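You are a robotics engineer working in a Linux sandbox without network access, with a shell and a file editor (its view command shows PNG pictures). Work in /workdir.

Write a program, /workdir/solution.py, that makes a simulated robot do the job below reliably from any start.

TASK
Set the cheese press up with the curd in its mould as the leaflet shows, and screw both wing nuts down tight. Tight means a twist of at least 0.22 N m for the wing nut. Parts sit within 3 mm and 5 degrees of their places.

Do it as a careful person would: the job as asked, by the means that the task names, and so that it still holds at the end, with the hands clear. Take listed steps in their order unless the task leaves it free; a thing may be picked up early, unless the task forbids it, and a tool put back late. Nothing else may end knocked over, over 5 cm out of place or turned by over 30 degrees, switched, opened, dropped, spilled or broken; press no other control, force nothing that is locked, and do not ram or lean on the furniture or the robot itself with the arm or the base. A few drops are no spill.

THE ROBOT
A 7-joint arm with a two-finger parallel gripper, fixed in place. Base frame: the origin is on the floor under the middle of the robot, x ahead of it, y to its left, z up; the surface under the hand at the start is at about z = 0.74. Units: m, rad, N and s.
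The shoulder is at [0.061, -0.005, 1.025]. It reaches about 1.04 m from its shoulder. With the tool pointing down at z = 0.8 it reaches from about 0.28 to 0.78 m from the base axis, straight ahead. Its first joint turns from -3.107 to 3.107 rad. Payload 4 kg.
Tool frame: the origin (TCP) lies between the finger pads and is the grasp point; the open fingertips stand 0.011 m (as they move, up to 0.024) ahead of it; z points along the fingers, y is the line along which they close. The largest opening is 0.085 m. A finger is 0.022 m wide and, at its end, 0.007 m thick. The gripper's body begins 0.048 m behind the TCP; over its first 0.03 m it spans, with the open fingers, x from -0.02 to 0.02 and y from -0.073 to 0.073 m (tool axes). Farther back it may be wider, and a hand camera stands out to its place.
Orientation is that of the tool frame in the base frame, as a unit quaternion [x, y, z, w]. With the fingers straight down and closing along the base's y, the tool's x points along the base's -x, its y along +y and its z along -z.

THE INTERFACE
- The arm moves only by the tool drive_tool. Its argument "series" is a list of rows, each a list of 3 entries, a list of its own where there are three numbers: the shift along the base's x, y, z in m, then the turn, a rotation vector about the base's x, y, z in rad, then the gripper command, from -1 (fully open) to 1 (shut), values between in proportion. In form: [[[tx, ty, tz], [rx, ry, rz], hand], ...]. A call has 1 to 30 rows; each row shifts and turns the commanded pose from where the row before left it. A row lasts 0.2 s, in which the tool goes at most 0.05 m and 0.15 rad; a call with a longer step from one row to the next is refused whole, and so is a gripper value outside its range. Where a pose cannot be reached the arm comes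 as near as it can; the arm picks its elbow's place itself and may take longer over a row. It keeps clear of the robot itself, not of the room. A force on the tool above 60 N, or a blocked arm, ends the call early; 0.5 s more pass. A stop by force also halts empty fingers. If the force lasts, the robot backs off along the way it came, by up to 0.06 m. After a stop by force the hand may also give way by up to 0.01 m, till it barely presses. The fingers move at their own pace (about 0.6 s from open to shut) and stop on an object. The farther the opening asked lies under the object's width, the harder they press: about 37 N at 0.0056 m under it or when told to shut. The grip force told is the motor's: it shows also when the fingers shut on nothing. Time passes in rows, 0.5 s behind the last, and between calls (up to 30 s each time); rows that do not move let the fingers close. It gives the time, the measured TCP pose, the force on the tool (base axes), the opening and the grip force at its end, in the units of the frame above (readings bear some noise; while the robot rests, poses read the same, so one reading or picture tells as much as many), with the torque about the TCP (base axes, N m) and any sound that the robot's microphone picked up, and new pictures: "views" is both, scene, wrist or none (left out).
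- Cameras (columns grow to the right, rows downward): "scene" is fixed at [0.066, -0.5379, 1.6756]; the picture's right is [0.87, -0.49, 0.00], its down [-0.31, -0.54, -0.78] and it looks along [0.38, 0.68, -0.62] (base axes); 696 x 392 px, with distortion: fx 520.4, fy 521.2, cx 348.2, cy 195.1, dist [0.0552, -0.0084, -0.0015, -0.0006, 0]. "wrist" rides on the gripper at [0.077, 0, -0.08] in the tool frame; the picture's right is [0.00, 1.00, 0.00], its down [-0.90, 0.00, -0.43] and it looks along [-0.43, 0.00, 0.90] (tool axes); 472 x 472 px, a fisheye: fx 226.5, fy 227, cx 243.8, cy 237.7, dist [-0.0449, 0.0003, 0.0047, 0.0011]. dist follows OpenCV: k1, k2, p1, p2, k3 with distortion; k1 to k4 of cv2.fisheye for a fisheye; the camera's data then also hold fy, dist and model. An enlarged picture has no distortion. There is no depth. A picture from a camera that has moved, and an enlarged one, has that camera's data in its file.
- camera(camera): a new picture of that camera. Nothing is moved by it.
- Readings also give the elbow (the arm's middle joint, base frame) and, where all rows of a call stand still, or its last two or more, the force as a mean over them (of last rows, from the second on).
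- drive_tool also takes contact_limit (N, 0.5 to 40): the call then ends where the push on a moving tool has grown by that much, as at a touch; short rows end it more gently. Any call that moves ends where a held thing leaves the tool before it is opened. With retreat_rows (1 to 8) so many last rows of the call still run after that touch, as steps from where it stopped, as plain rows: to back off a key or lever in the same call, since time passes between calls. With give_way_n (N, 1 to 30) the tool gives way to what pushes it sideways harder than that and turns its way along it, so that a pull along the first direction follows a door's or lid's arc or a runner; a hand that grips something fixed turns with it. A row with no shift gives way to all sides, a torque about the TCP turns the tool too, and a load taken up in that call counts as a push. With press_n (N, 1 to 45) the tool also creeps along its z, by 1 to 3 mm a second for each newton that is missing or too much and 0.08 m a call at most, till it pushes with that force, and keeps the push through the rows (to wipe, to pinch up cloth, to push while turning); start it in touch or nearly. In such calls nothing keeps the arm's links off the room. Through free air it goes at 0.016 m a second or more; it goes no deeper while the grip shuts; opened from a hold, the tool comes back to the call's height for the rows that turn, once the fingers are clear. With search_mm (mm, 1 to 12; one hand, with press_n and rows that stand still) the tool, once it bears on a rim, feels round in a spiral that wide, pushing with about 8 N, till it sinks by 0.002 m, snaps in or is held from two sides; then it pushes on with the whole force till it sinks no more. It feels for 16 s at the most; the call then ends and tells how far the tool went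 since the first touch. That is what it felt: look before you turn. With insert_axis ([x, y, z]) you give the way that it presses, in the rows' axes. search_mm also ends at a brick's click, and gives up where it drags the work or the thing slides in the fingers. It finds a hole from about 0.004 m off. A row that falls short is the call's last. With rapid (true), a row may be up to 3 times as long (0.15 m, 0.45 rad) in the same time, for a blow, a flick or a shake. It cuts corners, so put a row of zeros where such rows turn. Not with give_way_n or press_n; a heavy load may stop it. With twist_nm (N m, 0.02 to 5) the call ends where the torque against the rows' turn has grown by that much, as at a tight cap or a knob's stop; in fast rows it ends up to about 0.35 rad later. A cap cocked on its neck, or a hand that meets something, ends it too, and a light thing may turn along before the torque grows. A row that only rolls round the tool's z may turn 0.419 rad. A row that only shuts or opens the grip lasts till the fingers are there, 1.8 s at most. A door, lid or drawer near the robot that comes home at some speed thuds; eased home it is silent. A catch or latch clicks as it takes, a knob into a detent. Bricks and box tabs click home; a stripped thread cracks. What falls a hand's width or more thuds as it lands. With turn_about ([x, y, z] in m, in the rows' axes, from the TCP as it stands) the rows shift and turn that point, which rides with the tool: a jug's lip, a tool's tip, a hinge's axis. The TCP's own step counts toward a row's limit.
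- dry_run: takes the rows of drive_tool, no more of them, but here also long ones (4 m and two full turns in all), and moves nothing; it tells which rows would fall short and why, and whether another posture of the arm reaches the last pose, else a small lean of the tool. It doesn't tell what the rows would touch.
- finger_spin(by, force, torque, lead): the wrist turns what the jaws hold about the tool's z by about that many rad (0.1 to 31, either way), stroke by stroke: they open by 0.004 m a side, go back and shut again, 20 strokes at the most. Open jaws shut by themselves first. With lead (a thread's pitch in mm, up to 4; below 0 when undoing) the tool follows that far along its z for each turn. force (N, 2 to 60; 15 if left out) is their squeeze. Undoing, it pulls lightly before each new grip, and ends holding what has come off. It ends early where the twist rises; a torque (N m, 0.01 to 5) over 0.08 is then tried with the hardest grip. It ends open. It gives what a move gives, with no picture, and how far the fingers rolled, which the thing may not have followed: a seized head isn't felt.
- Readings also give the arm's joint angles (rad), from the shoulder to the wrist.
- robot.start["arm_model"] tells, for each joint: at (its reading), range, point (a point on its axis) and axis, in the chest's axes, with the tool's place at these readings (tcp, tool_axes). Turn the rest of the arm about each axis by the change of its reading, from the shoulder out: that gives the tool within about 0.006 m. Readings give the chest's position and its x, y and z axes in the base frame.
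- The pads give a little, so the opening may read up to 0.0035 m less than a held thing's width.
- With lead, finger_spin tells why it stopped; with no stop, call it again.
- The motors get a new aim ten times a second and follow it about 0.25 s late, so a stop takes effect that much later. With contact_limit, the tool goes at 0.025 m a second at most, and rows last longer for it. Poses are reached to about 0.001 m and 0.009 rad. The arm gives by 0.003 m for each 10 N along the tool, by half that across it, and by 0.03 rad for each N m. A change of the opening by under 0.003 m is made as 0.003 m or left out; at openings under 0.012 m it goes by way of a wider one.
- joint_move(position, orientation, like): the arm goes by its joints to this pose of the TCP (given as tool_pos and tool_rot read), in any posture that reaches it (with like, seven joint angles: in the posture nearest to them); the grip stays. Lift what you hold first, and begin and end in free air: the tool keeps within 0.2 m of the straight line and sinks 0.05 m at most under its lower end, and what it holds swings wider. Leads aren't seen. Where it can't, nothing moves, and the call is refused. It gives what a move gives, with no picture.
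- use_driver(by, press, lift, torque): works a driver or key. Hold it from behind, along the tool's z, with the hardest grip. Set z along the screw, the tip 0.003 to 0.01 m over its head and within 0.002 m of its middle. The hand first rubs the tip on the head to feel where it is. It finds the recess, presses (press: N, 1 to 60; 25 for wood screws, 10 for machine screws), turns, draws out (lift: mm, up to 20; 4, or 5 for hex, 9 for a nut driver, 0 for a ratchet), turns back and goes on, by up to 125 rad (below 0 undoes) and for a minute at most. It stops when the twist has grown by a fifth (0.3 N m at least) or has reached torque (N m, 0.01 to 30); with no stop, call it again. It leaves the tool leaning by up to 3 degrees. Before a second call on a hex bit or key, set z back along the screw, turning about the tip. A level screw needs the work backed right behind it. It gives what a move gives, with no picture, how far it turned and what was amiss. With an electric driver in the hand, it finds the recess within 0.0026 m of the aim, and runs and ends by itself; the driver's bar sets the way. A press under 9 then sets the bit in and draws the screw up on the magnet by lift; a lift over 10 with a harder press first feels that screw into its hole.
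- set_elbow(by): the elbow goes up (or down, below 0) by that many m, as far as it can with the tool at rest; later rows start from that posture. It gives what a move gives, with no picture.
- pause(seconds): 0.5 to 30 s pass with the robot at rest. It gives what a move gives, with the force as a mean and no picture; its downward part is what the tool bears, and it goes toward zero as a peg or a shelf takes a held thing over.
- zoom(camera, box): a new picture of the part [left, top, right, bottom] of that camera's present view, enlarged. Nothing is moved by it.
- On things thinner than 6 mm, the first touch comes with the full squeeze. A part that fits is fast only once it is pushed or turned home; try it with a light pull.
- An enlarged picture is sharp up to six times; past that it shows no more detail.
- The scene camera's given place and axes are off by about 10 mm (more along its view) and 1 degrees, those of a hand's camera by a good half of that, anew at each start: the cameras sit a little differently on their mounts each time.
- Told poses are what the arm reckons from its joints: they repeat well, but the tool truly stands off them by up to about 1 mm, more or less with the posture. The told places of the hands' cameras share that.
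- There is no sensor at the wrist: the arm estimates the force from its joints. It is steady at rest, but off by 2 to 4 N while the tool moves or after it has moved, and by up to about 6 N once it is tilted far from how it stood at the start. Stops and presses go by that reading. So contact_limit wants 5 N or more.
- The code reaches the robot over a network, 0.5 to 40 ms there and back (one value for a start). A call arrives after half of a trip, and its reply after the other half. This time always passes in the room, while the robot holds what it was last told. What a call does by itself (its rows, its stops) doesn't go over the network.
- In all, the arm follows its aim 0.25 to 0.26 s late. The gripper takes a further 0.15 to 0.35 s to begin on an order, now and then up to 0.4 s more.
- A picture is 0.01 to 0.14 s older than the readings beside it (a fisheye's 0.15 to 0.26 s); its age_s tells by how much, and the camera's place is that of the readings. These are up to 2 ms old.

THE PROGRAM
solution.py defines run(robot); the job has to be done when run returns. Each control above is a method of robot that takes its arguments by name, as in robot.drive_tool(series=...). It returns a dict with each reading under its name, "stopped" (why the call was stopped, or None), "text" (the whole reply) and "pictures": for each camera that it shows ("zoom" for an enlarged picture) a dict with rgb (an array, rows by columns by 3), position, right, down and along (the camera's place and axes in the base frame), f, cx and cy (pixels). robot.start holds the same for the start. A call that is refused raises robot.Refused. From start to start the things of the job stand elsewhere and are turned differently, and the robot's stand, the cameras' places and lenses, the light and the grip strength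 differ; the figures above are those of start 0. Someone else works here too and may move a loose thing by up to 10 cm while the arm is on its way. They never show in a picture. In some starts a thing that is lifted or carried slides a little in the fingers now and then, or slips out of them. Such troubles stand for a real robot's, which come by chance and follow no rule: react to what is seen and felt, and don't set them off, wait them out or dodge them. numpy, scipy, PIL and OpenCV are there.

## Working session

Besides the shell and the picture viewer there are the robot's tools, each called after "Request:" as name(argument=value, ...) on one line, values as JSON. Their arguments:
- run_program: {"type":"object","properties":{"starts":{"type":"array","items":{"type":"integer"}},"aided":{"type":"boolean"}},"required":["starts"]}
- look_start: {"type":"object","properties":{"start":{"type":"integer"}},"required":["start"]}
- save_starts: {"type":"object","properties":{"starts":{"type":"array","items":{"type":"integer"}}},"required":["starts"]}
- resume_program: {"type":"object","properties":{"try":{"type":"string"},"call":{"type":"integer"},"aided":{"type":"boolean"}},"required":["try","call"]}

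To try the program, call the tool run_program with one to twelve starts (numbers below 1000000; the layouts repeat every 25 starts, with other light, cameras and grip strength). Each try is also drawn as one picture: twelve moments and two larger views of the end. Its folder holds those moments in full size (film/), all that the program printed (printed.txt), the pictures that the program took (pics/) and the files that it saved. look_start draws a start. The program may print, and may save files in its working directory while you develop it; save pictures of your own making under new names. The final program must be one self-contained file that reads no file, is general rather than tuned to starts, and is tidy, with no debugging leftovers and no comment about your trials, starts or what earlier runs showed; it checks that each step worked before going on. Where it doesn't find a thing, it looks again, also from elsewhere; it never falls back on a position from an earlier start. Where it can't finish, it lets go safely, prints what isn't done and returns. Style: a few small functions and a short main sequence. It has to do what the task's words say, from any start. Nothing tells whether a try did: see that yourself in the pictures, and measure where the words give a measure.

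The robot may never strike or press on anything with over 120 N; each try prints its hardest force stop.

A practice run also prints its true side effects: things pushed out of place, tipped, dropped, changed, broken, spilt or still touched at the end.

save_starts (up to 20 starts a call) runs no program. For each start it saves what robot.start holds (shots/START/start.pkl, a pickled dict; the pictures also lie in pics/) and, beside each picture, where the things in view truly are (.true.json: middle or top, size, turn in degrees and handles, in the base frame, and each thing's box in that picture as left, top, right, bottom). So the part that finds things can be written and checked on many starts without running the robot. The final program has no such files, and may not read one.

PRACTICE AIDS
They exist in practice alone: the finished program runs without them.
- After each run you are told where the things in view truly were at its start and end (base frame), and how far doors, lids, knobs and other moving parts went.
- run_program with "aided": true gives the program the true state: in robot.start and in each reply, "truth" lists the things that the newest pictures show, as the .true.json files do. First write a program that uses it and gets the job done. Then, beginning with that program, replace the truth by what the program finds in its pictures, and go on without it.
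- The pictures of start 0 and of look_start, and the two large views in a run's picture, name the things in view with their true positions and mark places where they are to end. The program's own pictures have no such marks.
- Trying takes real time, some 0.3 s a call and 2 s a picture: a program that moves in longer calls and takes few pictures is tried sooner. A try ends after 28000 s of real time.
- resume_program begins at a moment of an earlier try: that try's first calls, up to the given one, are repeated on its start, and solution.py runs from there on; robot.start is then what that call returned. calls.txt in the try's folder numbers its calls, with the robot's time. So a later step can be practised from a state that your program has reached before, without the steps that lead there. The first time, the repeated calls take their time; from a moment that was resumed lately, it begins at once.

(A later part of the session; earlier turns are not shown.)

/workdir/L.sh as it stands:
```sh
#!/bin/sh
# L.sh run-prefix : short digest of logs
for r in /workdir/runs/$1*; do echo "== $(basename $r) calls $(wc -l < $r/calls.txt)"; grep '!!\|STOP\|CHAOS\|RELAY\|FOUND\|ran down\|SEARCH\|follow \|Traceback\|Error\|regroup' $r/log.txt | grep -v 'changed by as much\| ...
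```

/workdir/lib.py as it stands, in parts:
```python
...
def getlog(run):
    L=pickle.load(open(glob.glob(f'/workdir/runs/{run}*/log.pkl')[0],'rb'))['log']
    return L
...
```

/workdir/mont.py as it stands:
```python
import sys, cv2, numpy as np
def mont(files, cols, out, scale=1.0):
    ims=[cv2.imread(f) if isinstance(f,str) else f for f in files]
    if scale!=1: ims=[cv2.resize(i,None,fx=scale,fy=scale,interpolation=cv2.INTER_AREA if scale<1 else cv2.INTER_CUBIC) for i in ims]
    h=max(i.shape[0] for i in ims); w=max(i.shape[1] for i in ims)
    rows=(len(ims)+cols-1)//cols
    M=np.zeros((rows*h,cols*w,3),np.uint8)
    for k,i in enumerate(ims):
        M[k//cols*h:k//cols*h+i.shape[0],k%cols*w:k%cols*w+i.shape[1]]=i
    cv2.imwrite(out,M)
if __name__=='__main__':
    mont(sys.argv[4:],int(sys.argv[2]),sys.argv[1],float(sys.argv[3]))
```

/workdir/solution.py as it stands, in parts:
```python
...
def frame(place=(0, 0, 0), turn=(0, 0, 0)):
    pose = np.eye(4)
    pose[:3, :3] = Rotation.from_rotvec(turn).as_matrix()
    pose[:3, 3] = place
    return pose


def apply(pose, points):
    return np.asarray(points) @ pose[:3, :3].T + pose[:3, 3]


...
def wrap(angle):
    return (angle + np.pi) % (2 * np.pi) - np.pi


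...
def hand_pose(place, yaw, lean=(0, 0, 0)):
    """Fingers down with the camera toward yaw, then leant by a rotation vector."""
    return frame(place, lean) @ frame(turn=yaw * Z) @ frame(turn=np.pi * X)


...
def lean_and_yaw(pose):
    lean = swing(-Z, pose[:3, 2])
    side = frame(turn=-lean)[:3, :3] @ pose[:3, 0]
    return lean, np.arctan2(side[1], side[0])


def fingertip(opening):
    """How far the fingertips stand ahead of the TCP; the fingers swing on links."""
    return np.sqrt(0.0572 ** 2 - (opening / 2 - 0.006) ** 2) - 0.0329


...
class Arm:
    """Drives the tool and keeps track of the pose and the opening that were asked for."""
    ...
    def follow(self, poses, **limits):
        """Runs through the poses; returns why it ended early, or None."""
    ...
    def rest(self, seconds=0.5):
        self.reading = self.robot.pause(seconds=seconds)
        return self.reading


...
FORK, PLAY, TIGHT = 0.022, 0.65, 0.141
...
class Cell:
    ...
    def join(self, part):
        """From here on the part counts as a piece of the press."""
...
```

```bash
cd /workdir && W=200 ./L.sh 046_start130; W=200 ./L.sh 046_start132
```

```text
== 046_start130 calls 955
153 !! check_hold the curd has left the fingers -0.05  [([0.401, 0.347, 0.759], 0)]
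175 FOUND curd usual base 0.58 curd 0.91 [402.  348.7 739.7] err [ 0.8  1.5 -0.3] tilt 1/0
241 !! check_hold the follower has left the fingers -0.00  [([0.581, 0.217, 0.758], 0)]
263 FOUND follower usual base 0.61 follower 0.89 [581.7 219.1 740.3] err [0.7 2.1 0.3] tilt 0/0
386 CHAOS washer d 20 h 204
393 !! check_hold the washer has left the fingers 0.01  [([0.419, 0.474, 0.744], 0), ([0.579, 0.163, 0.744], 0)]
415 FOUND washer usual base 0.41 washer 0.92 [579.9 164.9 740.3] err [0.9 1.9 0.3] tilt 0/0
472 CHAOS washer d 44 h 208
479 !! check_hold the washer has left the fingers 0.09  [([0.503, 0.481, 0.766], 0), ([0.557, 0.345, 0.877], 0)]
500 FOUND washer odd base 0.42 washer 0.50 fallen 0.85 (26 s) [502.8 483.5 762.5] err [-0.3  2.3  0.5] tilt 2/0
500   RELAY [63.6 21.  74. ] up 1.0
542 FOUND washer usual base 0.40 washer 0.93 [637.2 210.7 740.6] err [0.2 1.7 0.6] tilt 0/0
599 CHAOS nut d 152 h 166
606 !! check_hold the nut has left the fingers 0.01  [([0.565, 0.23, 0.747], 119), ([0.406, 0.124, 0.748], 90)]
628 FOUND nut odd base 0.40 nut 0.44 fallen 0.66 (80 s) [558.2 225.8 754.4] err [0.1 2.4 1.1] tilt 123/119
628   RELAY [47.  26.2 74.9] up 0.0
669 FOUND nut usual base 0.41 nut 0.69 fallen 0.68 (77 s) [470.5 262.9 748.9] err [0.4 2.2 0.9] tilt 90/90
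782   ran down False
787 !! inspect the nut is not on the press 0.05  [([0.558, 0.379, 0.892], 0), ([0.406, 0.124, 0.748], 90)]
808 FOUND nut odd base 0.40 nut 0.00 fallen 0.64 (92 s) [558.4 380.7 881.2] err [0.4 1.6 0.7] tilt 1/0
846    STOP  row 11: the arm was blocked[-0.8, 0.4, 0.7] [-0.09, 0.1, -0.04]
846 !! install the arm stopped: stopped in row 11: the arm was blocked[]
864    SEARCH
886    STOP drive_tool rm can: row 11 (row 11: joint 5, 7 at its end (1 is at the shoulder); short by 0.002 m and 0.052 rad) [0.5, 0.7, 0.9] [0.01, -0.03, 0.34]
887 regroup [ 0.7  0.2 -0.   1.5  0.   1.5  0.1]
== 046_start132 calls 980
287 CHAOS washer d 10 h 210
294 !! check_hold the washer has left the fingers 0.14  [([0.559, 0.107, 0.744], 0), ([0.454, 0.036, 0.744], 0)]
316 FOUND washer usual base 0.37 washer 0.92 [559.3 106.9 740.2] err [ 0.3 -0.1  0.2] tilt 0/0
373 CHAOS washer d 0 h 206
380 !! check_hold the washer has left the fingers 0.05  [([0.588, 0.197, 0.877], 0), ([0.42, 0.491, 0.744], 0)]
402 FOUND washer usual base 0.36 washer 0.75 fallen 0.81 (20 s) [421.1 491.9 740.2] err [1.1 0.9 0.2] tilt 0/0
423 !! check_hold the washer has left the fingers -0.15  [([0.588, 0.197, 0.877], 0), ([0.427, 0.501, 0.744], 0)]
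445 FOUND washer usual base 0.38 washer 0.71 fallen 0.73 (20 s) [427.4 501.  739.9] err [ 0.4  1.  -0.1] tilt 0/0
501 CHAOS nut d 68 h 205
508 !! check_hold the nut has left the fingers 0.15  [([0.545, 0.132, 0.747], 119), ([0.535, 0.044, 0.748], 90)]
530 FOUND nut odd base 0.36 nut 0.47 fallen 0.60 (86 s) [536.4 137.4 753. ] err [0.  0.2 0.5] tilt 118/119
530   RELAY [39.8 29.8 74.9] up 0.0
549 !! check_hold the nut has left the fingers 0.11  [([0.532, 0.138, 0.749], 90), ([0.535, 0.044, 0.748], 90)]
571 FOUND nut usual base 0.36 nut 0.65 fallen 0.66 (82 s) [521.5 141.9 748.5] err [0.9 0.1 0.5] tilt 90/90
571   RELAY [39.8 29.8 74.9] up 0.0
592 !! check_hold the nut has left the fingers 0.75  [([0.532, 0.14, 0.748], 90), ([0.535, 0.044, 0.748], 90)]
614 FOUND nut usual base 0.38 nut 0.65 fallen 0.66 (79 s) [521.5 141.8 748.6] err [0.8 0.  0.6] tilt 90/90
614   RELAY [39.8 29.8 74.9] up 0.0
635 !! check_hold the nut has left the fingers 0.73  [([0.532, 0.14, 0.748], 90), ([0.535, 0.044, 0.748], 90)]
657 FOUND nut usual base 0.35 nut 0.67 fallen 0.67 (94 s) [521.5 142.  748.5] err [0.9 0.2 0.5] tilt 90/90
657   RELAY [39.8 29.8 74.9] up 0.0
678 !! check_hold the nut has left the fingers 0.75  [([0.532, 0.14, 0.748], 90), ([0.535, 0.044, 0.748], 90)]
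700 FOUND nut usual base 0.37 nut 0.64 fallen 0.64 (80 s) [521.7 141.9 748.6] err [1.  0.2 0.6] tilt 90/90
700   RELAY [39.8 29.8 74.9] up 0.0
721 !! check_hold the nut has left the fingers 0.76  [([0.532, 0.14, 0.748], 90), ([0.535, 0.044, 0.748], 90)]
743 FOUND nut usual base 0.37 nut 0.68 fallen 0.68 (82 s) [521.4 142.  748.9] err [0.7 0.2 0.9] tilt 90/90
743   RELAY [39.8 29.8 74.9] up 0.0
764 !! check_hold the nut has left the fingers 0.72  [([0.532, 0.14, 0.748], 90), ([0.535, 0.044, 0.748], 90)]
786 FOUND nut usual base 0.35 nut 0.66 fallen 0.66 (89 s) [521.4 141.9 748.8] err [0.8 0.2 0.8] tilt 90/90
786   RELAY [39.8 29.8 74.9] up 0.0
807 !! check_hold the nut has left the fingers 0.71  [([0.532, 0.14, 0.748], 90), ([0.535, 0.044, 0.748], 90)]
829 FOUND nut usual base 0.37 nut 0.66 fallen 0.66 (88 s) [521.5 141.8 748.5] err [0.8 0.1 0.5] tilt 90/90
829   RELAY [39.8 29.8 74.9] up 0.0
850 !! check_hold the nut has left the fingers 0.76  [([0.532, 0.14, 0.748], 90), ([0.535, 0.044, 0.748], 90)]
872 FOUND nut usual base 0.36 nut 0.67 fallen 0.67 (99 s) [521.4 141.9 748.5] err [0.8 0.2 0.5] tilt 90/90
872   RELAY [39.8 29.8 74.9] up 0.0
893 !! check_hold the nut has left the fingers 0.74  [([0.532, 0.14, 0.748], 90), ([0.535, 0.044, 0.748], 90)]
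915 FOUND nut usual base 0.35 nut 0.65 fallen 0.66 (90 s) [521.6 141.9 748.4] err [1.  0.2 0.4] tilt 90/90
915   RELAY [39.8 29.8 74.9] up 0.0
936 !! check_hold the nut has left the fingers 0.72  [([0.532, 0.14, 0.748], 90), ([0.535, 0.044, 0.748], 90)]
958 FOUND nut usual base 0.38 nut 0.67 fallen 0.67 (89 s) [521.4 141.9 748.8] err [0.8 0.2 0.8] tilt 90/90
958   RELAY [39.8 29.8 74.9] up 0.0
979 !! check_hold the nut has left the fingers 0.74  [([0.532, 0.14, 0.748], 90), ([0.535, 0.044, 0.748], 90)]
```

```bash
cd /workdir && sed -n '/^571/,/^680/p' runs/046_start132/log.txt | cut -c1-220 | head -40; sed -n '572,594p' runs/046_start132/calls.txt | cut -c1-200; echo; sed -n '/^669/,$p' runs/046_start130/log.txt | cut -c1-250 | head -70
```

```text
571 FOUND nut usual base 0.36 nut 0.65 fallen 0.66 (82 s) [521.5 141.9 748.5] err [0.9 0.1 0.5] tilt 90/90
571 choose nut  err [0.9 0.1 0.5] tilt 90/90
571   RELAY [39.8 29.8 74.9] up 0.0
571   plan nut price 37.77 take 16/-25 w 41
575   sight nut 0.78 moved 0.3 err [ 1.  -0.2  0.7] tilt 90/90
575   plan nut price 37.60 take 16/-25 w 41
580   sight nut 0.78 moved 0.4 err [ 0.6 -0.   0.7] tilt 90/90
582    STOP drive_tool stopped in row 4: the force on the tool changed by as much as was asked; the commanded pose now lies on the row's line, as far along as the tool got [-0.1, 1.7, 1.5] [-0.36, 0.15, -0.03]
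583    STOP drive_tool stopped in row 4: the force on the tool changed by as much as was asked; the commanded pose now lies on the row's line, as far along as the tool got [1.0, 2.6, 0.2] [-0.39, 0.3, -0.04]
584    STOP drive_tool stopped in row 3: the force on the tool changed by as much as was asked; the commanded pose now lies on the row's line, as far along as the tool got [1.2, 1.0, 0.4] [-0.23, 0.2, 0.08]
584   felt 16.7
592 !! check_hold the nut has left the fingers 0.75  [([0.532, 0.14, 0.748], 90), ([0.535, 0.044, 0.748], 90)]
614 FOUND nut usual base 0.38 nut 0.65 fallen 0.66 (79 s) [521.5 141.8 748.6] err [0.8 0.  0.6] tilt 90/90
614 choose nut  err [0.8 0.  0.6] tilt 90/90
614   RELAY [39.8 29.8 74.9] up 0.0
614   plan nut price 37.70 take 16/-25 w 41
618   sight nut 0.79 moved 0.4 err [ 0.6 -0.3  0.7] tilt 90/90
618   plan nut price 37.51 take 16/-25 w 41
623   sight nut 0.79 moved 0.2 err [ 0.7 -0.2  0.8] tilt 90/90
625    STOP drive_tool stopped in row 4: the force on the tool changed by as much as was asked; the commanded pose now lies on the row's line, as far along as the tool got [1.1, 2.6, 2.0] [-0.37, 0.29, -0.05]
626    STOP drive_tool stopped in row 4: the force on the tool changed by as much as was asked; the commanded pose now lies on the row's line, as far along as the tool got [2.7, 1.4, 2.5] [-0.34, 0.44, -0.13]
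627    STOP drive_tool stopped in row 4: the force on the tool changed by as much as was asked; the commanded pose now lies on the row's line, as far along as the tool got [0.7, 0.7, 2.2] [-0.26, 0.39, -0.01]
627   felt 16.8
635 !! check_hold the nut has left the fingers 0.73  [([0.532, 0.14, 0.748], 90), ([0.535, 0.044, 0.748], 90)]
657 FOUND nut usual base 0.35 nut 0.67 fallen 0.67 (94 s) [521.5 142.  748.5] err [0.9 0.2 0.5] tilt 90/90
657 choose nut  err [0.9 0.2 0.5] tilt 90/90
657   RELAY [39.8 29.8 74.9] up 0.0
657   plan nut price 37.78 take 16/-25 w 41
661   sight nut 0.79 moved 0.6 err [ 0.4 -0.2  0.7] tilt 90/90
661   plan nut price 37.51 take 16/-25 w 41
666   sight nut 0.78 moved 0.3 err [ 0.7 -0.3  0.7] tilt 90/90
668    STOP drive_tool stopped in row 4: the force on the tool changed by as much as was asked; the commanded pose now lies on the row's line, as far along as the tool got [3.0, 1.1, 2.4] [-0.25, 0.53, -0.05]
669    STOP drive_tool stopped in row 4: the force on the tool changed by as much as was asked; the commanded pose now lies on the row's line, as far along as the tool got [3.4, 1.3, 0.8] [-0.34, 0.56, -0.15]
670    STOP drive_tool stopped in row 3: the force on the tool changed by as much as was asked; the commanded pose now lies on the row's line, as far along as the tool got [0.7, 1.1, 3.0] [-0.44, 0.12, -0.1]
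670   felt 17.1
678 !! check_hold the nut has left the fingers 0.75  [([0.532, 0.14, 0.748], 90), ([0.535, 0.044, 0.748], 90)]
700 FOUND nut usual base 0.37 nut 0.64 fallen 0.64 (80 s) [521.7 141.9 748.6] err [1.  0.2 0.6] tilt 90/90
700 choose nut  err [1.  0.2 0.6] tilt 90/90
700   RELAY [39.8 29.8 74.9] up 0.0
700   plan nut price 37.87 take 16/-25 w 41
572 1085.4 s drive_tool
573 1088.8 s drive_tool
574 1089.8 s pause
575 1089.8 s zoom
576 1090.9 s drive_tool
577 1092.2 s drive_tool
578 1099.4 s drive_tool
579 1100.4 s pause
580 1100.4 s zoom
581 1102.7 s drive_tool
582 1104.1 s drive_tool
583 1105.4 s drive_tool
584 1106.6 s drive_tool
585 1107.7 s drive_tool
586 1108.7 s pause
587 1108.7 s zoom
588 1109.9 s pause
589 1110.9 s pause
590 1111.9 s pause
591 1113.0 s pause
592 1114.0 s pause
593 1116.6 s drive_tool
594 1122.5 s drive_tool

669 FOUND nut usual base 0.41 nut 0.69 fallen 0.68 (77 s) [470.5 262.9 748.9] err [0.4 2.2 0.9] tilt 90/90
669 choose nut  err [0.4 2.2 0.9] tilt 90/90
669   plan nut price 0.83 take 24/-60 w 41
673   sight nut 0.75 moved 0.2 err [0.5 2.  0.9] tilt 90/90
673   plan nut price 0.83 take 24/-61 w 41
678   sight nut 0.75 moved 0.3 err [0.6 1.8 0.9] tilt 90/90
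681    STOP drive_tool stopped in row 10: the force on the tool changed by as much as was asked; the commanded pose now lies on the row's line, as far along as the tool got [1.4, -0.7, 0.9] [-0.24, 0.09, 0.13]
682   felt -1.3
685   hold 0.76 slid [ 0.  -0.6  0. ] [ 0.   0.  -0.2] err [-0.3  1.1  1. ] tilt 90/90
685   took w 42.0 g 29.5 [ 0.   1.1 -0.7  1.4  0.3  1.1 -1.1]
690   hold 0.74 slid [1.4 0.4 1.1] [ 0.1 -0.1 -0.1] err [-0.9  1.1  1.2] tilt 0/0
690   line 0.82 [ -0.1  -2.2 -31.5] [ 0.   0.3 -0. ]
694   hold 0.79 slid [-0.2  0.1 -0.1] [-0.   0.1 -0.1] err [-0.1  1.5  0.8] tilt 0/0
694   line 0.83 [  0.2   0.3 -11.6] [-0.1  0.3 -0. ]
698   put 66/93 [-0.2  1.5 -1.5  0.7  0.3  1.6  1.6]
703   seat 0.75 0.13 [-0.2 -1.1  1.4] err [0.  1.5 0.9] tilt 1/0 press err [0.5 2.3 0. ] tilt 0/0
724    STOP drive_tool stopped in row 7: the torque grew by the amount asked; the commanded pose is now the measured one [-0.4, -0.8, 0.9] [-0.16, -0.13, 0.05]
759    STOP drive_tool stopped in row 15: the torque grew by the amount asked; the commanded pose is now the measured one [0.2, -0.7, 0.6] [-0.1, 0.06, 0.24]
762    STOP drive_tool stopped in row 9: the torque grew by the amount asked; the commanded pose is now the measured one [2.1, -1.1, 1.4] [-0.05, 0.07, 0.63]
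763    STOP drive_tool stopped in row 2: the held thing left the tool; the commanded pose is now the measured one [-0.8, -1.3, 1.4] [0.01, -0.14, 0.04]
769    STOP drive_tool stopped in row 7: the torque grew by the amount asked; the commanded pose is now the measured one [1.6, 0.1, 0.4] [-0.17, 0.13, 0.24]
772    STOP drive_tool stopped in row 6: the held thing left the tool; the commanded pose is now the measured one [0.0, -2.7, 1.6] [0.07, 0.0, 0.14]
782   ran down False [([0.552, 0.416, 0.816], -86.0), ([0.557, 0.344, 0.9], -146.0), ([0.406, 0.124, 0.748], 167.0)]
787 !! inspect the nut is not on the press 0.05  [([0.558, 0.379, 0.892], 0), ([0.406, 0.124, 0.748], 90)]
808 FOUND nut odd base 0.40 nut 0.00 fallen 0.64 (92 s) [558.4 380.7 881.2] err [0.4 1.6 0.7] tilt 1/0
808 choose nut  err [0.4 1.6 0.7] tilt 1/0
817    STOP drive_tool stopped in row 6: the torque grew by the amount asked; the commanded pose is now the measured one [1.1, -0.4, -0.1] [-0.12, 0.1, 0.22]
819    STOP drive_tool stopped in row 12: the torque grew by the amount asked; the commanded pose is now the measured one [1.1, -1.6, 0.7] [-0.07, 0.02, 0.6]
820    STOP drive_tool stopped in row 5: the held thing left the tool; the commanded pose is now the measured one [0.5, -0.4, 1.6] [-0.07, 0.07, 0.12]
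820   stroke 3.79 3.06 True
822   ran down True [([0.595, 0.441, 0.816], -121.0), ([0.558, 0.379, 0.892], 142.0), ([0.406, 0.124, 0.748], 167.0)]
827   seat 0.79 0.37 [-1.1 -0.3  1.3] err [-0.4  1.2  1.4] tilt 1/0 press err [-0.6  1.4 -0.3] tilt 0/0
827 choose nut  err [0.6 1.2 0.7] tilt 90/90
827   plan nut price 0.25 take 12/56 w 41
831   sight nut 0.78 moved 0.4 err [0.3 1.3 0.8] tilt 90/90
831   plan nut price 6.25 take 12/57 w 41
836   sight nut 0.77 moved 0.1 err [0.3 1.3 0.8] tilt 90/90
839    STOP drive_tool stopped in row 8: the force on the tool changed by as much as was asked; the commanded pose now lies on the row's line, as far along as the tool got [1.5, -0.6, 2.2] [-0.09, 0.42, 0.13]
840   felt -1.3
843   hold 0.82 slid [-0.  -0.3  0.1] [-0.1  0.7 -0.1] err [-0.5  1.3  0.9] tilt 89/90
843   took w 42.0 g 29.8 [-0.   0.9 -0.8  2.   0.9  0.9  0. ]
846    STOP drive_tool stopped in row 11: the arm was blocked; the commanded pose is now the measured one [-0.8, 0.4, 0.7] [-0.09, 0.1, -0.04]
846 !! install the arm stopped: stopped in row 11: the arm was blocked; the commanded pose is now the measured one 0.82  []
851   hold 0.71 slid [1.1 0.3 0.9] [ 0.3 -0.3  0.3] err [-0.1  0.8  2.2] tilt 0/1
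851   line 0.85 [  0.6  -2.  -58.6] [ 0.4 -0.1  0. ]
855   hold 0.72 slid [-0.  -0.3 -0. ] [ 0.2  0.2 -0.1] err [0.5 0.7 2.3] tilt 0/1
855   line 0.80 [ -0.3   0.9 -13.6] [ 0.3 -0.1  0. ]
857    STOP drive_tool stopped in row 4: the force on the tool changed by as much as was asked; the commanded pose now lies on the row's line, as far along as the tool got [1.1, -2.4, 0.1] [-0.43, -0.48, 0.76]
861   hold 0.71 slid [-0.1 -0.3 -0.1] [-0.1  0.  -0.1] err [0.1 0.7 1.3] tilt 0/0
861   line 0.81 [  0.   -1.5 -12. ] [0.1 0.1 0. ]
864    STOP drive_tool stopped in row 2: it sank and bears again, or is held from two sides; the commanded pose is now the measured one [2.7, 0.4, 2.5] [-0.28, -0.33, 0.75]
864    SEARCH time: 1818.4 | tool_pos: [0.6358, 0.4882, 0.9081] | tool_rot: [0.475, 0.618, 0.386, -0.494] | wrist_force: [2.7, 0.4, 2.5] | mean force: [1.46, -1.26, 6.26] | wrist_torque: [-0.28, -0.33, 0.75] | width: 0.042 | gripper_force: 28.7 | joi
865    STOP drive_tool stopped in row 1: the force on the tool changed by as much as was asked; the commanded pose now lies on the row's line, as far along as the tool got [1.8, -0.8, -0.8] [-0.33, -0.43, 0.66]
865 !! put the arm stopped: stopped in row 1: the force on the tool changed by as much as was asked; the commanded pose now lies on the row's line, as far along as the tool got 0.81  []
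871   hold 0.76 slid [-0.5 -0.  -0.4] [ 0.1  0.4 -0.2] err [0.2 0.2 0.2] tilt 1/2
871   line 0.69 [  0.6   1.2 -58.5] [ 0.   0.6 -0. ]
875   hold 0.72 slid [0.  0.2 0.1] [ 0.   0.3 -0.1] err [0.9 0.9 0.7] tilt 0/1
875   line 0.75 [ -0.2   0.4 -11.9] [ 0.   0.3 -0. ]
879   put 77/-29 [1.7 1.2 1.1 1.8 2.4 0.4 2.6]
884   seat 0.72 0.16 [-0.  -0.2  1.8] err [-0.1  0.2  1. ] tilt 1/0 press err [ 0.8  1.5 -0.3] tilt 0/0
886    STOP drive_tool rm can: row 11 (row 11: joint 5, 7 at its end (1 is at the shoulder); short by 0.002 m and 0.052 rad) [0.5, 0.7, 0.9] [0.01, -0.03, 0.34]
887 regroup [ 0.7  0.2 -0.   1.5  0.   1.5  0.1]
919    STOP drive_tool stopped in row 25: the torque grew by the amount asked; the commanded pose is now the measured one [0.5, -0.6, 0.8] [-0.15, -0.2, 0.22]
942    STOP drive_tool stopped in row 14: the torque grew by the amount asked; the commanded pose is now the measured one [1.3, 0.4, 0.7] [0.09, -0.24, 0.42]
943    STOP drive_tool stopped in row 2: the held thing left the tool; the commanded pose is now the measured one [-0.8, -1.8, 0.5] [0.14, -0.21, 0.27]
945    STOP drive_tool stopped in row 3: the torque grew by the amount asked; the commanded pose is now the measured one [0.6, -0.7, 1.3] [-0.21, -0.04, 0.64]
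946    STOP drive_tool stopped in row 2: the held thing left the tool; the commanded pose is now the measured one [0.3, -0.2, 0.2] [-0.22, -0.19, 0.19]
947    STOP drive_tool stopped in row 10: the torque grew by the amount asked; the commanded pose is now the measured one [2.7, 0.0, 0.7] [0.05, 0.28, 0.82]
948    STOP drive_tool stopped in row 4: the held thing left the tool; the commanded pose is now the measured one [0.5, -0.7, 0.3] [-0.14, 0.28, 0.53]
948   stroke 3.79 1.76 True
```

```bash
cd /workdir && export OMP_NUM_THREADS=1; python3 - <<'EOF'
from lib import *
L=getlog('046_start130')
for t in L[-1]['truth']:
    if t['name'] in('wing nut','press base'): print(t)
EOF
sed -n '704,790p' runs/046_start130/calls.txt | awk '{printf "%s:%s ", $1, $2}'; echo; ls runs/046_start130; for r in runs/043* runs/045* runs/046*; do echo $r; grep 'stroke\|ran down' $r/log.txt | cut -c1-120| sed 's/\[(\(\[[^]]*\], [-0-9.]*\)).*/\1/' | tr '\n' '|' | sed 's/strokes[^|]*|//g; s/  */ /g'; echo; done
```

```text
{'name': 'press base', 'centre': [0.595, 0.441, 0.816], 'size': [0.19, 0.124, 0.152], 'yaw': -120.0, 'tilt': 0, 'foot_top_z': [0.74, 0.892]}
{'name': 'wing nut', 'centre': [0.559, 0.379, 0.892], 'size': [0.042, 0.017, 0.023], 'yaw': 141.0, 'tilt': 0, 'foot_top_z': [0.881, 0.904]}
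{'name': 'wing nut', 'centre': [0.631, 0.504, 0.892], 'size': [0.042, 0.017, 0.023], 'yaw': 74.0, 'tilt': 0, 'foot_top_z': [0.881, 0.904]}
704:1338.2 705:1344.0 706:1347.8 707:1348.9 708:1354.0 709:1355.2 710:1362.4 711:1363.8 712:1371.5 713:1372.7 714:1379.2 715:1380.5 716:1387.9 717:1389.0 718:1395.5 719:1396.7 720:1403.2 721:1404.5 722:1411.1 723:1412.4 724:1415.4 725:1416.3 726:1422.3 727:1427.0 728:1428.3 729:1434.9 730:1436.2 731:1444.8 732:1445.9 733:1452.5 734:1454.0 735:1460.5 736:1461.9 737:1468.4 738:1469.7 739:1477.9 740:1479.2 741:1485.8 742:1486.9 743:1494.7 744:1496.0 745:1502.5 746:1503.7 747:1513.4 748:1514.7 749:1521.3 750:1522.6 751:1529.2 752:1530.3 753:1536.8 754:1538.0 755:1545.3 756:1546.5 757:1553.0 758:1554.3 759:1558.1 760:1559.0 761:1564.6 762:1566.9 763:1567.7 764:1573.7 765:1575.2 766:1577.0 767:1583.5 768:1584.7 769:1587.0 770:1588.4 771:1596.0 772:1598.0 773:1598.9 774:1604.4 775:1608.7 776:1610.4 777:1617.0 778:1618.3 779:1624.8 780:1626.2 781:1632.7 782:1634.2 783:1635.3 784:1635.3 785:1636.2 786:1637.3 787:1637.3 788:1646.6 789:1647.6 790:1647.7 
calls.txt
film
film.png
log.pkl
log.txt
pics
printed.txt
solution.py
runs/043_start103
367 423 stroke 3.79 0.81 True|425 ran down True [0.538, 0.273, 0.816], -95.0|465 521 stroke 3.79 0.95 True|523 ran down True [0.538, 0.273, 0.816], -95.0|
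runs/043_start75
420 469 stroke 3.79 -0.34 False|484 stroke 3.79 0.48 True|486 ran down True [0.63, 0.326, 0.816], 68.0|527 589 stroke 3.79 1.04 True|591 ran down True [0.63, 0.326, 0.816], 68.0|
runs/043_start76
412 468 stroke 3.79 0.63 True|470 ran down True [0.637, 0.362, 0.816], 63.0|511 569 stroke 3.79 -0.27 False|576 stroke 3.52 2.99 True|578 ran down True [0.637, 0.362, 0.816], 63.0|
runs/043_start77
595 651 stroke 3.79 0.94 True|653 ran down True [0.578, 0.336, 0.816], -172.0|694 750 stroke 3.79 1.38 True|752 ran down True [0.578, 0.336, 0.816], -172.0|
runs/043_start79
371 427 stroke 3.79 0.72 True|429 ran down True [0.579, 0.312, 0.816], -69.0|492 548 stroke 3.79 0.74 True|550 ran down True [0.579, 0.312, 0.816], -69.0|
runs/043_start80
481 537 stroke 3.79 0.99 True|539 ran down True [0.552, 0.416, 0.816], -86.0|579 635 stroke 3.79 1.34 True|637 ran down True [0.552, 0.416, 0.816], -86.0|
runs/043_start81
489 551 stroke 3.79 0.61 True|553 ran down True [0.558, 0.382, 0.816], 107.0|616 675 stroke 3.79 1.26 True|677 ran down True [0.558, 0.383, 0.816], 107.0|
runs/043_start82
447 503 stroke 3.79 0.90 True|505 ran down True [0.585, 0.269, 0.816], -87.0|545 604 stroke 3.79 1.05 True|606 ran down True [0.585, 0.268, 0.816], -88.0|
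runs/043_start83
398 454 stroke 3.79 1.85 True|456 ran down True [0.629, 0.418, 0.816], -90.0|496 552 stroke 3.79 1.56 True|554 ran down True [0.629, 0.418, 0.816], -90.0|
runs/043_start84
422 478 stroke 3.79 0.11 True|480 ran down True [0.312, -0.576, 0.816], 180.0|869 925 stroke 3.79 0.83 True|927 ran down True [0.312, -0.576, 0.816], 180.0|
runs/043_start85
366 428 stroke 3.79 0.83 True|430 ran down True [0.539, 0.271, 0.816], -91.0|470 526 stroke 3.79 0.75 True|528 ran down True [0.539, 0.271, 0.816], -91.0|
runs/043_start86
373 429 stroke 3.79 1.12 True|431 ran down True [0.576, 0.364, 0.816], -18.0|471 527 stroke 3.79 0.47 True|529 ran down True [0.576, 0.364, 0.816], -18.0|
runs/045_start102
684 740 stroke 3.79 1.14 True|742 ran down True [0.578, 0.336, 0.816], -172.0|783 839 stroke 3.79 1.33 True|841 ran down True [0.578, 0.337, 0.816], -172.0|
runs/045_start108
529 588 stroke 3.79 0.61 True|590 ran down True [0.629, 0.418, 0.816], -90.0|630 669 stroke 3.79 -0.20 False|688 stroke 3.79 1.38 True|690 ran down True [0.628, 0.418, 0.816], -90.0|
runs/045_start110
579 635 stroke 3.79 0.88 True|637 ran down True [0.539, 0.27, 0.816], -91.0|677 733 stroke 3.79 0.72 True|735 ran down True [0.539, 0.27, 0.816], -91.0|
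runs/045_start112
565 624 stroke 3.79 0.78 True|626 ran down True [0.552, 0.41, 0.816], 168.0|666 728 stroke 3.79 0.65 True|730 ran down True [0.552, 0.41, 0.816], 168.0|
runs/046_start126
798 stroke 3.79 -0.34 False|840 stroke 3.79 0.59 True|842 ran down True [0.636, 0.357, 0.816], 62.0|1118 stroke 3.79 2.31 True|1120 ran down True [0.636, 0.357, 0.816], 62.0|
runs/046_start128
948 stroke 3.79 0.78 True|950 ran down True [0.538, 0.273, 0.816], -95.0|1124 stroke 3.79 0.82 True|1126 ran down True [0.538, 0.273, 0.816], -95.0|
runs/046_start130
782 ran down False [0.552, 0.416, 0.816], -86.0|820 stroke 3.79 3.06 True|822 ran down True [0.595, 0.441, 0.816], -121.0|948 stroke 3.79 1.76 True|950 ran down True [0.595, 0.441, 0.816], -120.0|
runs/046_start132
```

View /workdir/runs/046_start132/film.png

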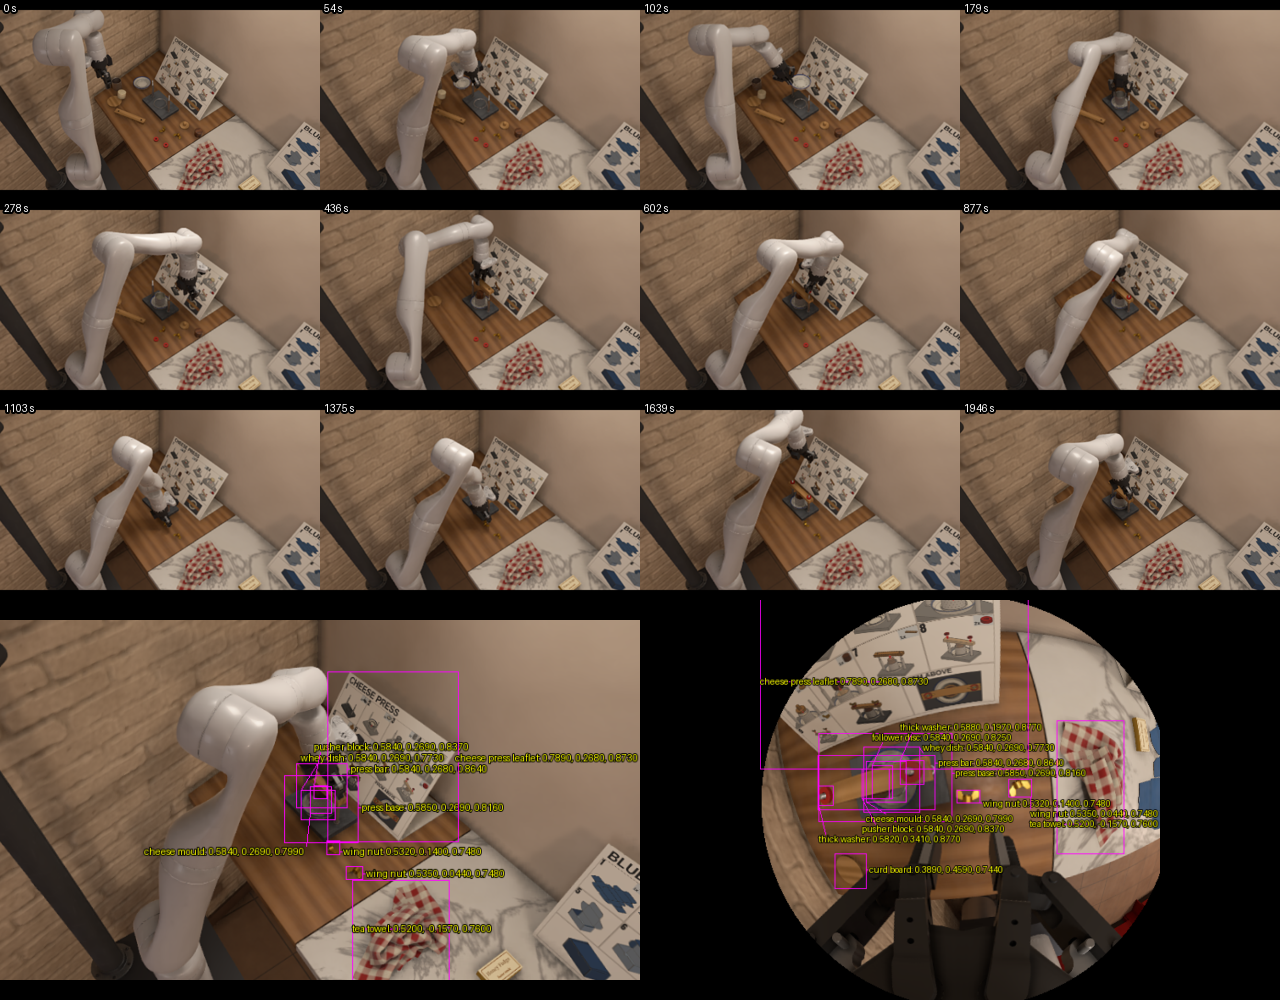

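```bash
cd /workdir && cat > /tmp/probe.py <<'EOF'
def run(robot):
    arm=Arm(robot); arm.opening=FORK; lean,yaw=lean_and_yaw(arm.pose); boss=apply(arm.pose,(fingertip(FORK)-.007)*Z)
    fork=lambda y: hand_pose(boss,y,lean)@frame((0.007 - fingertip(FORK)) * Z)
    out=[]
    for k,by in enumerate(np.r_[np.arange(.125,1.6,.125),np.arange(1.6,4.0,.05)]):
        why=arm.follow([fork(yaw-by)]); t=arm.reading['wrist_torque']; f=arm.reading['wrist_force']; lag=wrap(lean_and_yaw(arm.pose)[1]-yaw+by)
        r=arm.rest(); s='%.2f lag %.3f tz %.2f rest %.2f g %.1f w %.1f f %s %s'%(by,lag,t[2],r['wrist_torque'][2],r['gripper_force'],r['width']*1e3,r['wrist_force'],(why or '')[17:40])
        if by>1.5 and k%3==0:
            T=robot.camera(camera='wrist')['truth']; s+=str([(t['centre'],t['yaw']) for t in T if t['name'] in('wing nut','press base') and t['centre'][2]>.8])
        out.append(s)
    open('probe.txt','w').write('\n'.join(out))
EOF
cat src/[a-y]_*.py /tmp/probe.py > solution.py
```

```text
(no output)
```

Request:
resume_program(try="046_start130", call=758, aided=true)

```text
start 130: the program ran to its end; ended at 1666 s after 136 calls; force stops 0; side effects: press nut0 is still touched; picture: runs/047_start130/film.png
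truly, at the start (base frame, m): press base middle [0.552, 0.416, 0.816], turned -86.0 degrees; whey dish middle [0.594, 0.608, 0.751], turned -101.0 degrees; cheese mould middle [0.48, 0.621, 0.77], turned 95.0 degrees; curd middle [0.402, 0.345, 0.759], turned 0.0 degrees; follower disc middle [0.636, 0.208, 0.758], turned -91.0 degrees; pusher block middle [0.446, 0.181, 0.758], turned 60.0 degrees; press bar middle [0.47, 0.261, 0.749], turned -173.0 degrees; thick washer middle [0.419, 0.474, 0.744], turned -128.0 degrees; thick washer middle [0.609, 0.281, 0.744], turned 127.0 degrees; wing nut middle [0.368, 0.181, 0.748], turned 87.0 degrees; wing nut middle [0.406, 0.124, 0.748], turned 167.0 degrees; tea towel middle [0.52, -0.007, 0.76], its own corners [[0.36, -0.019, 0.741], [0.51, -0.069, 0.741], [0.615, 0.078, 0.741], [0.563, 0.039, 0.768]], 20% lying open; fudge box middle [0.635, -0.195, 0.75], turned -2.0 degrees; blue mailer left inner wall middle [0.459, -0.203, 0.741], turned to -0.0 degrees (shut 90.0, open 0.0); blue mailer left wall top middle [0.459, -0.238, 0.741], turned to -0.0 degrees (shut 90.0, open 0.0); blue mailer left outer wall middle [0.459, -0.274, 0.741], turned to -0.0 degrees (shut 90.0, open 0.0)
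truly, at the end (base frame, m): press base middle [0.55, 0.428, 0.816], turned -90.0 degrees; whey dish middle [0.549, 0.429, 0.773], turned -129.0 degrees; cheese mould middle [0.55, 0.43, 0.799], turned -38.0 degrees; follower disc middle [0.55, 0.431, 0.825], turned -81.0 degrees; pusher block middle [0.55, 0.431, 0.837], turned -16.0 degrees; press bar middle [0.55, 0.427, 0.864], turned -90.0 degrees; thick washer middle [0.55, 0.5, 0.877], turned -124.0 degrees; thick washer middle [0.55, 0.356, 0.877], turned -62.0 degrees; wing nut middle [0.55, 0.356, 0.892], turned -177.0 degrees; wing nut middle [0.406, 0.124, 0.748], turned 167.0 degrees; cheese press leaflet middle [0.797, 0.43, 0.873], turned -90.0 degrees; curd board middle [0.383, 0.6, 0.744], turned 90.0 degrees; tea towel middle [0.52, -0.007, 0.76], its own corners [[0.36, -0.019, 0.741], [0.51, -0.069, 0.741], [0.615, 0.078, 0.741], [0.563, 0.039, 0.768]], 20% lying open
truly, parts that move: blue mailer left inner wall turns from 90 (shut) to 0 (open) degrees: -0 at the start, -0 to -0 on the way, -0 at the end; blue mailer left wall top turns from 90 (shut) to 0 (open) degrees: -0 at the start, -0 to -0 on the way, -0 at the end; blue mailer left outer wall turns from 90 (shut) to 0 (open) degrees: -0 at the start, -0 to -0 on the way, -0 at the end
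```

```bash
cd /workdir && cat $(ls -d runs/* | tail -1)/probe.txt
```

```text
0.12 lag -0.004 tz 0.06 rest 0.06 g 0.1 w 21.9 f [-0.1, -0.2, 0.0] 
0.25 lag 0.003 tz 0.05 rest 0.05 g 0.0 w 21.9 f [0.4, -0.4, 0.9] 
0.38 lag -0.005 tz -0.03 rest -0.03 g 0.0 w 21.9 f [-0.1, -0.8, 0.5] 
0.50 lag 0.001 tz 0.02 rest 0.02 g 0.0 w 21.9 f [0.9, 0.5, 0.5] 
0.62 lag -0.002 tz 0.06 rest 0.07 g 0.1 w 21.9 f [0.0, -1.0, 1.3] 
0.75 lag 0.001 tz 0.19 rest 0.17 g 0.1 w 21.9 f [0.4, -0.3, 1.1] 
0.88 lag 0.004 tz 0.15 rest 0.15 g 0.6 w 21.9 f [0.0, -2.2, 0.0] 
1.00 lag 0.003 tz 0.09 rest 0.06 g 0.5 w 21.9 f [-0.8, -0.2, 0.5] 
1.12 lag 0.002 tz -0.07 rest -0.08 g 0.4 w 21.9 f [-0.9, -1.2, 0.1] 
1.25 lag -0.003 tz -0.02 rest -0.03 g 0.0 w 21.9 f [0.1, -0.3, -0.3] 
1.38 lag -0.004 tz 0.03 rest 0.03 g 0.7 w 22.5 f [0.2, -0.3, 0.2] 
1.50 lag 0.004 tz 0.10 rest 0.10 g 0.1 w 21.9 f [1.0, 0.6, -0.2] 
1.60 lag 0.003 tz 0.10 rest 0.09 g 0.9 w 22.5 f [0.6, 0.4, -0.1] [([0.552, 0.416, 0.816], -86.0), ([0.557, 0.344, 0.892], -91.0)]
1.65 lag -0.000 tz 0.20 rest 0.20 g 0.0 w 22.5 f [0.8, -0.6, 0.8] 
1.70 lag 0.004 tz 0.11 rest 0.11 g 1.2 w 22.5 f [0.6, -1.0, 1.6] 
1.75 lag -0.001 tz 0.03 rest 0.04 g 0.9 w 22.5 f [0.9, -1.7, 0.5] [([0.552, 0.416, 0.816], -86.0), ([0.557, 0.344, 0.892], -100.0)]
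1.80 lag 0.002 tz 0.13 rest 0.13 g 0.8 w 22.5 f [0.6, -0.5, 0.9] 
1.85 lag -0.003 tz 0.12 rest 0.12 g 0.5 w 22.5 f [1.0, -0.7, 0.6] 
1.90 lag 0.001 tz 0.05 rest 0.06 g 0.8 w 22.5 f [1.2, 0.1, -0.2] [([0.552, 0.416, 0.816], -86.0), ([0.557, 0.344, 0.892], -108.0)]
1.95 lag 0.002 tz 0.10 rest 0.10 g 0.6 w 21.9 f [4.1, 0.0, -0.6] 
2.00 lag -0.001 tz 0.14 rest 0.14 g 1.1 w 22.5 f [2.8, -2.2, 1.0] 
2.05 lag 0.002 tz 0.08 rest 0.08 g 0.6 w 21.9 f [2.5, -0.7, 0.3] [([0.552, 0.416, 0.816], -86.0), ([0.557, 0.344, 0.892], -120.0)]
2.10 lag -0.003 tz 0.13 rest 0.11 g 1.1 w 22.5 f [2.8, -2.0, -0.3] 
2.15 lag 0.002 tz 0.15 rest 0.12 g 0.7 w 21.9 f [1.1, -1.6, 0.3] 
2.20 lag 0.001 tz 0.09 rest 0.08 g 1.2 w 22.5 f [1.9, -2.8, 1.0] [([0.552, 0.416, 0.816], -86.0), ([0.557, 0.344, 0.892], -127.0)]
2.25 lag 0.001 tz 0.09 rest 0.09 g 1.5 w 22.5 f [2.1, -2.6, 0.8] 
2.30 lag 0.001 tz -0.01 rest -0.01 g 1.0 w 22.5 f [3.1, -1.5, 0.0] 
2.35 lag 0.000 tz 0.17 rest 0.16 g 1.3 w 22.5 f [2.5, -1.7, 0.1] [([0.552, 0.416, 0.816], -86.0), ([0.557, 0.344, 0.892], -135.0)]
2.40 lag -0.002 tz 0.16 rest 0.15 g 1.1 w 22.5 f [3.2, -2.4, 1.1] 
2.45 lag 0.000 tz 0.06 rest 0.06 g 1.1 w 22.5 f [3.9, -2.8, -0.1] 
2.50 lag -0.004 tz 0.19 rest 0.18 g 2.6 w 22.8 f [4.8, -3.1, 0.5] [([0.552, 0.416, 0.816], -86.0), ([0.557, 0.344, 0.892], -142.0)]
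2.55 lag 0.000 tz 0.19 rest 0.18 g 2.3 w 23.1 f [3.6, -3.5, 0.1] 
2.60 lag 0.002 tz 0.26 rest 0.06 g 1.2 w 26.4 f [2.9, -2.0, 0.7] 
2.65 lag -0.002 tz 0.27 rest 0.26 g 2.4 w 22.5 f [2.5, -4.8, 2.0] [([0.552, 0.416, 0.816], -86.0), ([0.557, 0.344, 0.892], -152.0)]
2.70 lag 0.004 tz 0.31 rest 0.17 g 2.7 w 22.8 f [1.1, -6.6, 0.3] 
2.75 lag -0.002 tz 0.37 rest 0.11 g 1.7 w 26.4 f [3.0, -4.6, 0.8] 
2.80 lag 0.003 tz 0.61 rest 0.23 g 1.5 w 32.1 f [2.9, -4.1, 0.2] [([0.552, 0.416, 0.816], -86.0), ([0.557, 0.344, 0.892], -159.0)]
2.85 lag 0.007 tz 0.58 rest 0.12 g 1.6 w 24.3 f [1.9, -5.3, -0.3] 
2.90 lag -0.005 tz 0.19 rest 0.20 g 3.6 w 22.5 f [1.0, -7.4, -0.1] 
2.95 lag -0.002 tz 0.06 rest 0.06 g 4.7 w 23.1 f [0.0, -7.9, 0.3] [([0.552, 0.417, 0.816], -87.0), ([0.555, 0.345, 0.892], -167.0)]
3.00 lag 0.013 tz 0.47 rest 0.02 g 3.0 w 23.1 f [-0.2, -5.9, 0.4] 
3.05 lag 0.015 tz 0.85 rest 0.23 g 7.4 w 23.7 f [-1.5, -7.3, 1.2] 
3.10 lag 0.015 tz 0.81 rest 0.73 g 28.6 w 23.1 f [-4.7, -7.7, 0.6] [([0.549, 0.419, 0.816], -89.0), ([0.55, 0.347, 0.892], -175.0)]
3.15 lag 0.010 tz 0.02 rest 0.15 g 15.4 w 24.0 f [-0.3, -3.6, 0.7]  the held thing left th
3.20 lag 0.018 tz 0.51 rest 0.42 g 17.6 w 24.3 f [-0.6, -2.8, 1.3] 
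3.25 lag 0.010 tz 0.49 rest 0.45 g 19.2 w 25.2 f [-2.4, -2.1, 1.0] [([0.549, 0.419, 0.816], -89.0), ([0.55, 0.347, 0.892], -175.0)]
3.30 lag 0.006 tz 0.51 rest 0.50 g 19.3 w 26.1 f [-1.2, -4.4, 2.9] 
3.35 lag 0.004 tz 0.40 rest 0.47 g 18.4 w 26.7 f [-0.8, -5.6, 2.6] 
3.40 lag 0.005 tz 0.48 rest 0.47 g 19.8 w 27.3 f [-2.1, -7.1, 2.0] [([0.549, 0.419, 0.816], -89.0), ([0.55, 0.347, 0.892], -175.0)]
3.45 lag -0.001 tz 0.53 rest 0.46 g 18.6 w 27.6 f [-1.4, -7.8, 1.0] 
3.50 lag -0.001 tz 0.66 rest 0.61 g 19.7 w 27.9 f [-1.3, -10.7, 2.8] 
3.55 lag -0.005 tz 0.56 rest 0.53 g 18.2 w 28.5 f [0.5, -10.5, 2.2] [([0.549, 0.419, 0.816], -89.0), ([0.549, 0.347, 0.892], -176.0)]
3.60 lag -0.001 tz 0.51 rest 0.47 g 18.7 w 28.8 f [-1.3, -11.2, 2.7] 
3.65 lag 0.001 tz 0.51 rest 0.42 g 19.6 w 29.1 f [-0.9, -12.8, 3.2] 
3.70 lag 0.003 tz 0.41 rest 0.38 g 20.4 w 29.1 f [-3.7, -14.9, 5.7] [([0.549, 0.423, 0.816], -90.0), ([0.548, 0.351, 0.892], -177.0)]
3.75 lag -0.001 tz 0.42 rest 0.39 g 20.4 w 29.1 f [-1.9, -9.6, 2.5] 
3.80 lag 0.001 tz 0.34 rest 0.31 g 20.7 w 29.7 f [-3.2, -10.8, 2.5] 
3.85 lag -0.003 tz 0.40 rest 0.36 g 21.3 w 29.7 f [-3.7, -10.9, 2.6] [([0.549, 0.428, 0.816], -91.0), ([0.548, 0.356, 0.892], -178.0)]
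3.90 lag -0.005 tz 0.26 rest 0.23 g 21.3 w 29.7 f [-2.1, -12.1, 3.3] 
3.95 lag 0.001 tz 0.40 rest 0.40 g 20.9 w 29.1 f [-3.4, -12.8, 4.7] 
```

```bash
cd /workdir && for r in runs/03[6-9]* runs/04[0-6]*; do g=$(grep -h 'took w 4[12]' $r/log.txt 2>/dev/null | sed 's/.* g \([0-9.]*\).*/\1/' | sort -n | tail -1); [ -n "$g" ] && echo -n "$(basename $r | sed 's/_start/:/')=$g "; done; echo; sed -n '400,426p' runs/043_start103/calls.txt | awk '{printf "%s:%s ", $1, $2}'; grep -n '^4[012]' runs/043_start103/log.txt | cut -c1-60,150-260
```

```text
037:51=27.3 037:52=25.6 037:54=22.8 037:55=19.9 037:78=37.5 038:29=24.3 038:31=33.7 038:32=27.2 038:33=41.1 038:36=39.7 038:37=16.9 038:50=30.8 039:34=42.1 039:35=30.1 039:54=22.5 039:55=16.5 043:103=30.2 043:75=24.3 043:76=25.0 043:77=37.7 043:79=28.5 043:80=42.4 043:81=42.6 043:82=43.7 043:83=33.9 043:84=20.1 043:85=32.7 043:86=26.0 044:101=29.5 044:106=41.6 045:102=38.6 045:108=43.2 045:110=38.9 045:112=32.7 046:126=29.3 046:128=19.9 046:130=29.8 046:132=23.8 
400:783.8 401:785.1 402:791.6 403:792.9 404:799.4 405:800.7 406:807.2 407:808.4 408:815.7 409:817.0 410:823.5 411:824.8 412:834.9 413:836.0 414:842.6 415:843.7 416:852.6 417:853.9 418:860.4 419:861.8 420:869.9 421:870.6 422:874.8 423:876.4 424:877.5 425:878.8 426:879.8 129:420    STOP drive_tool stopped in row 24: the torque gre 0.25, 0.13]
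130:421    STOP drive_tool stopped in row 2: the held thing 0.27]
131:422    STOP drive_tool stopped in row 15: the torque gre 0.01, -0.16]
132:423   stroke 3.79 0.81 True
133:425   ran down True [([0.538, 0.273, 0.816], -95.0), ([0
```

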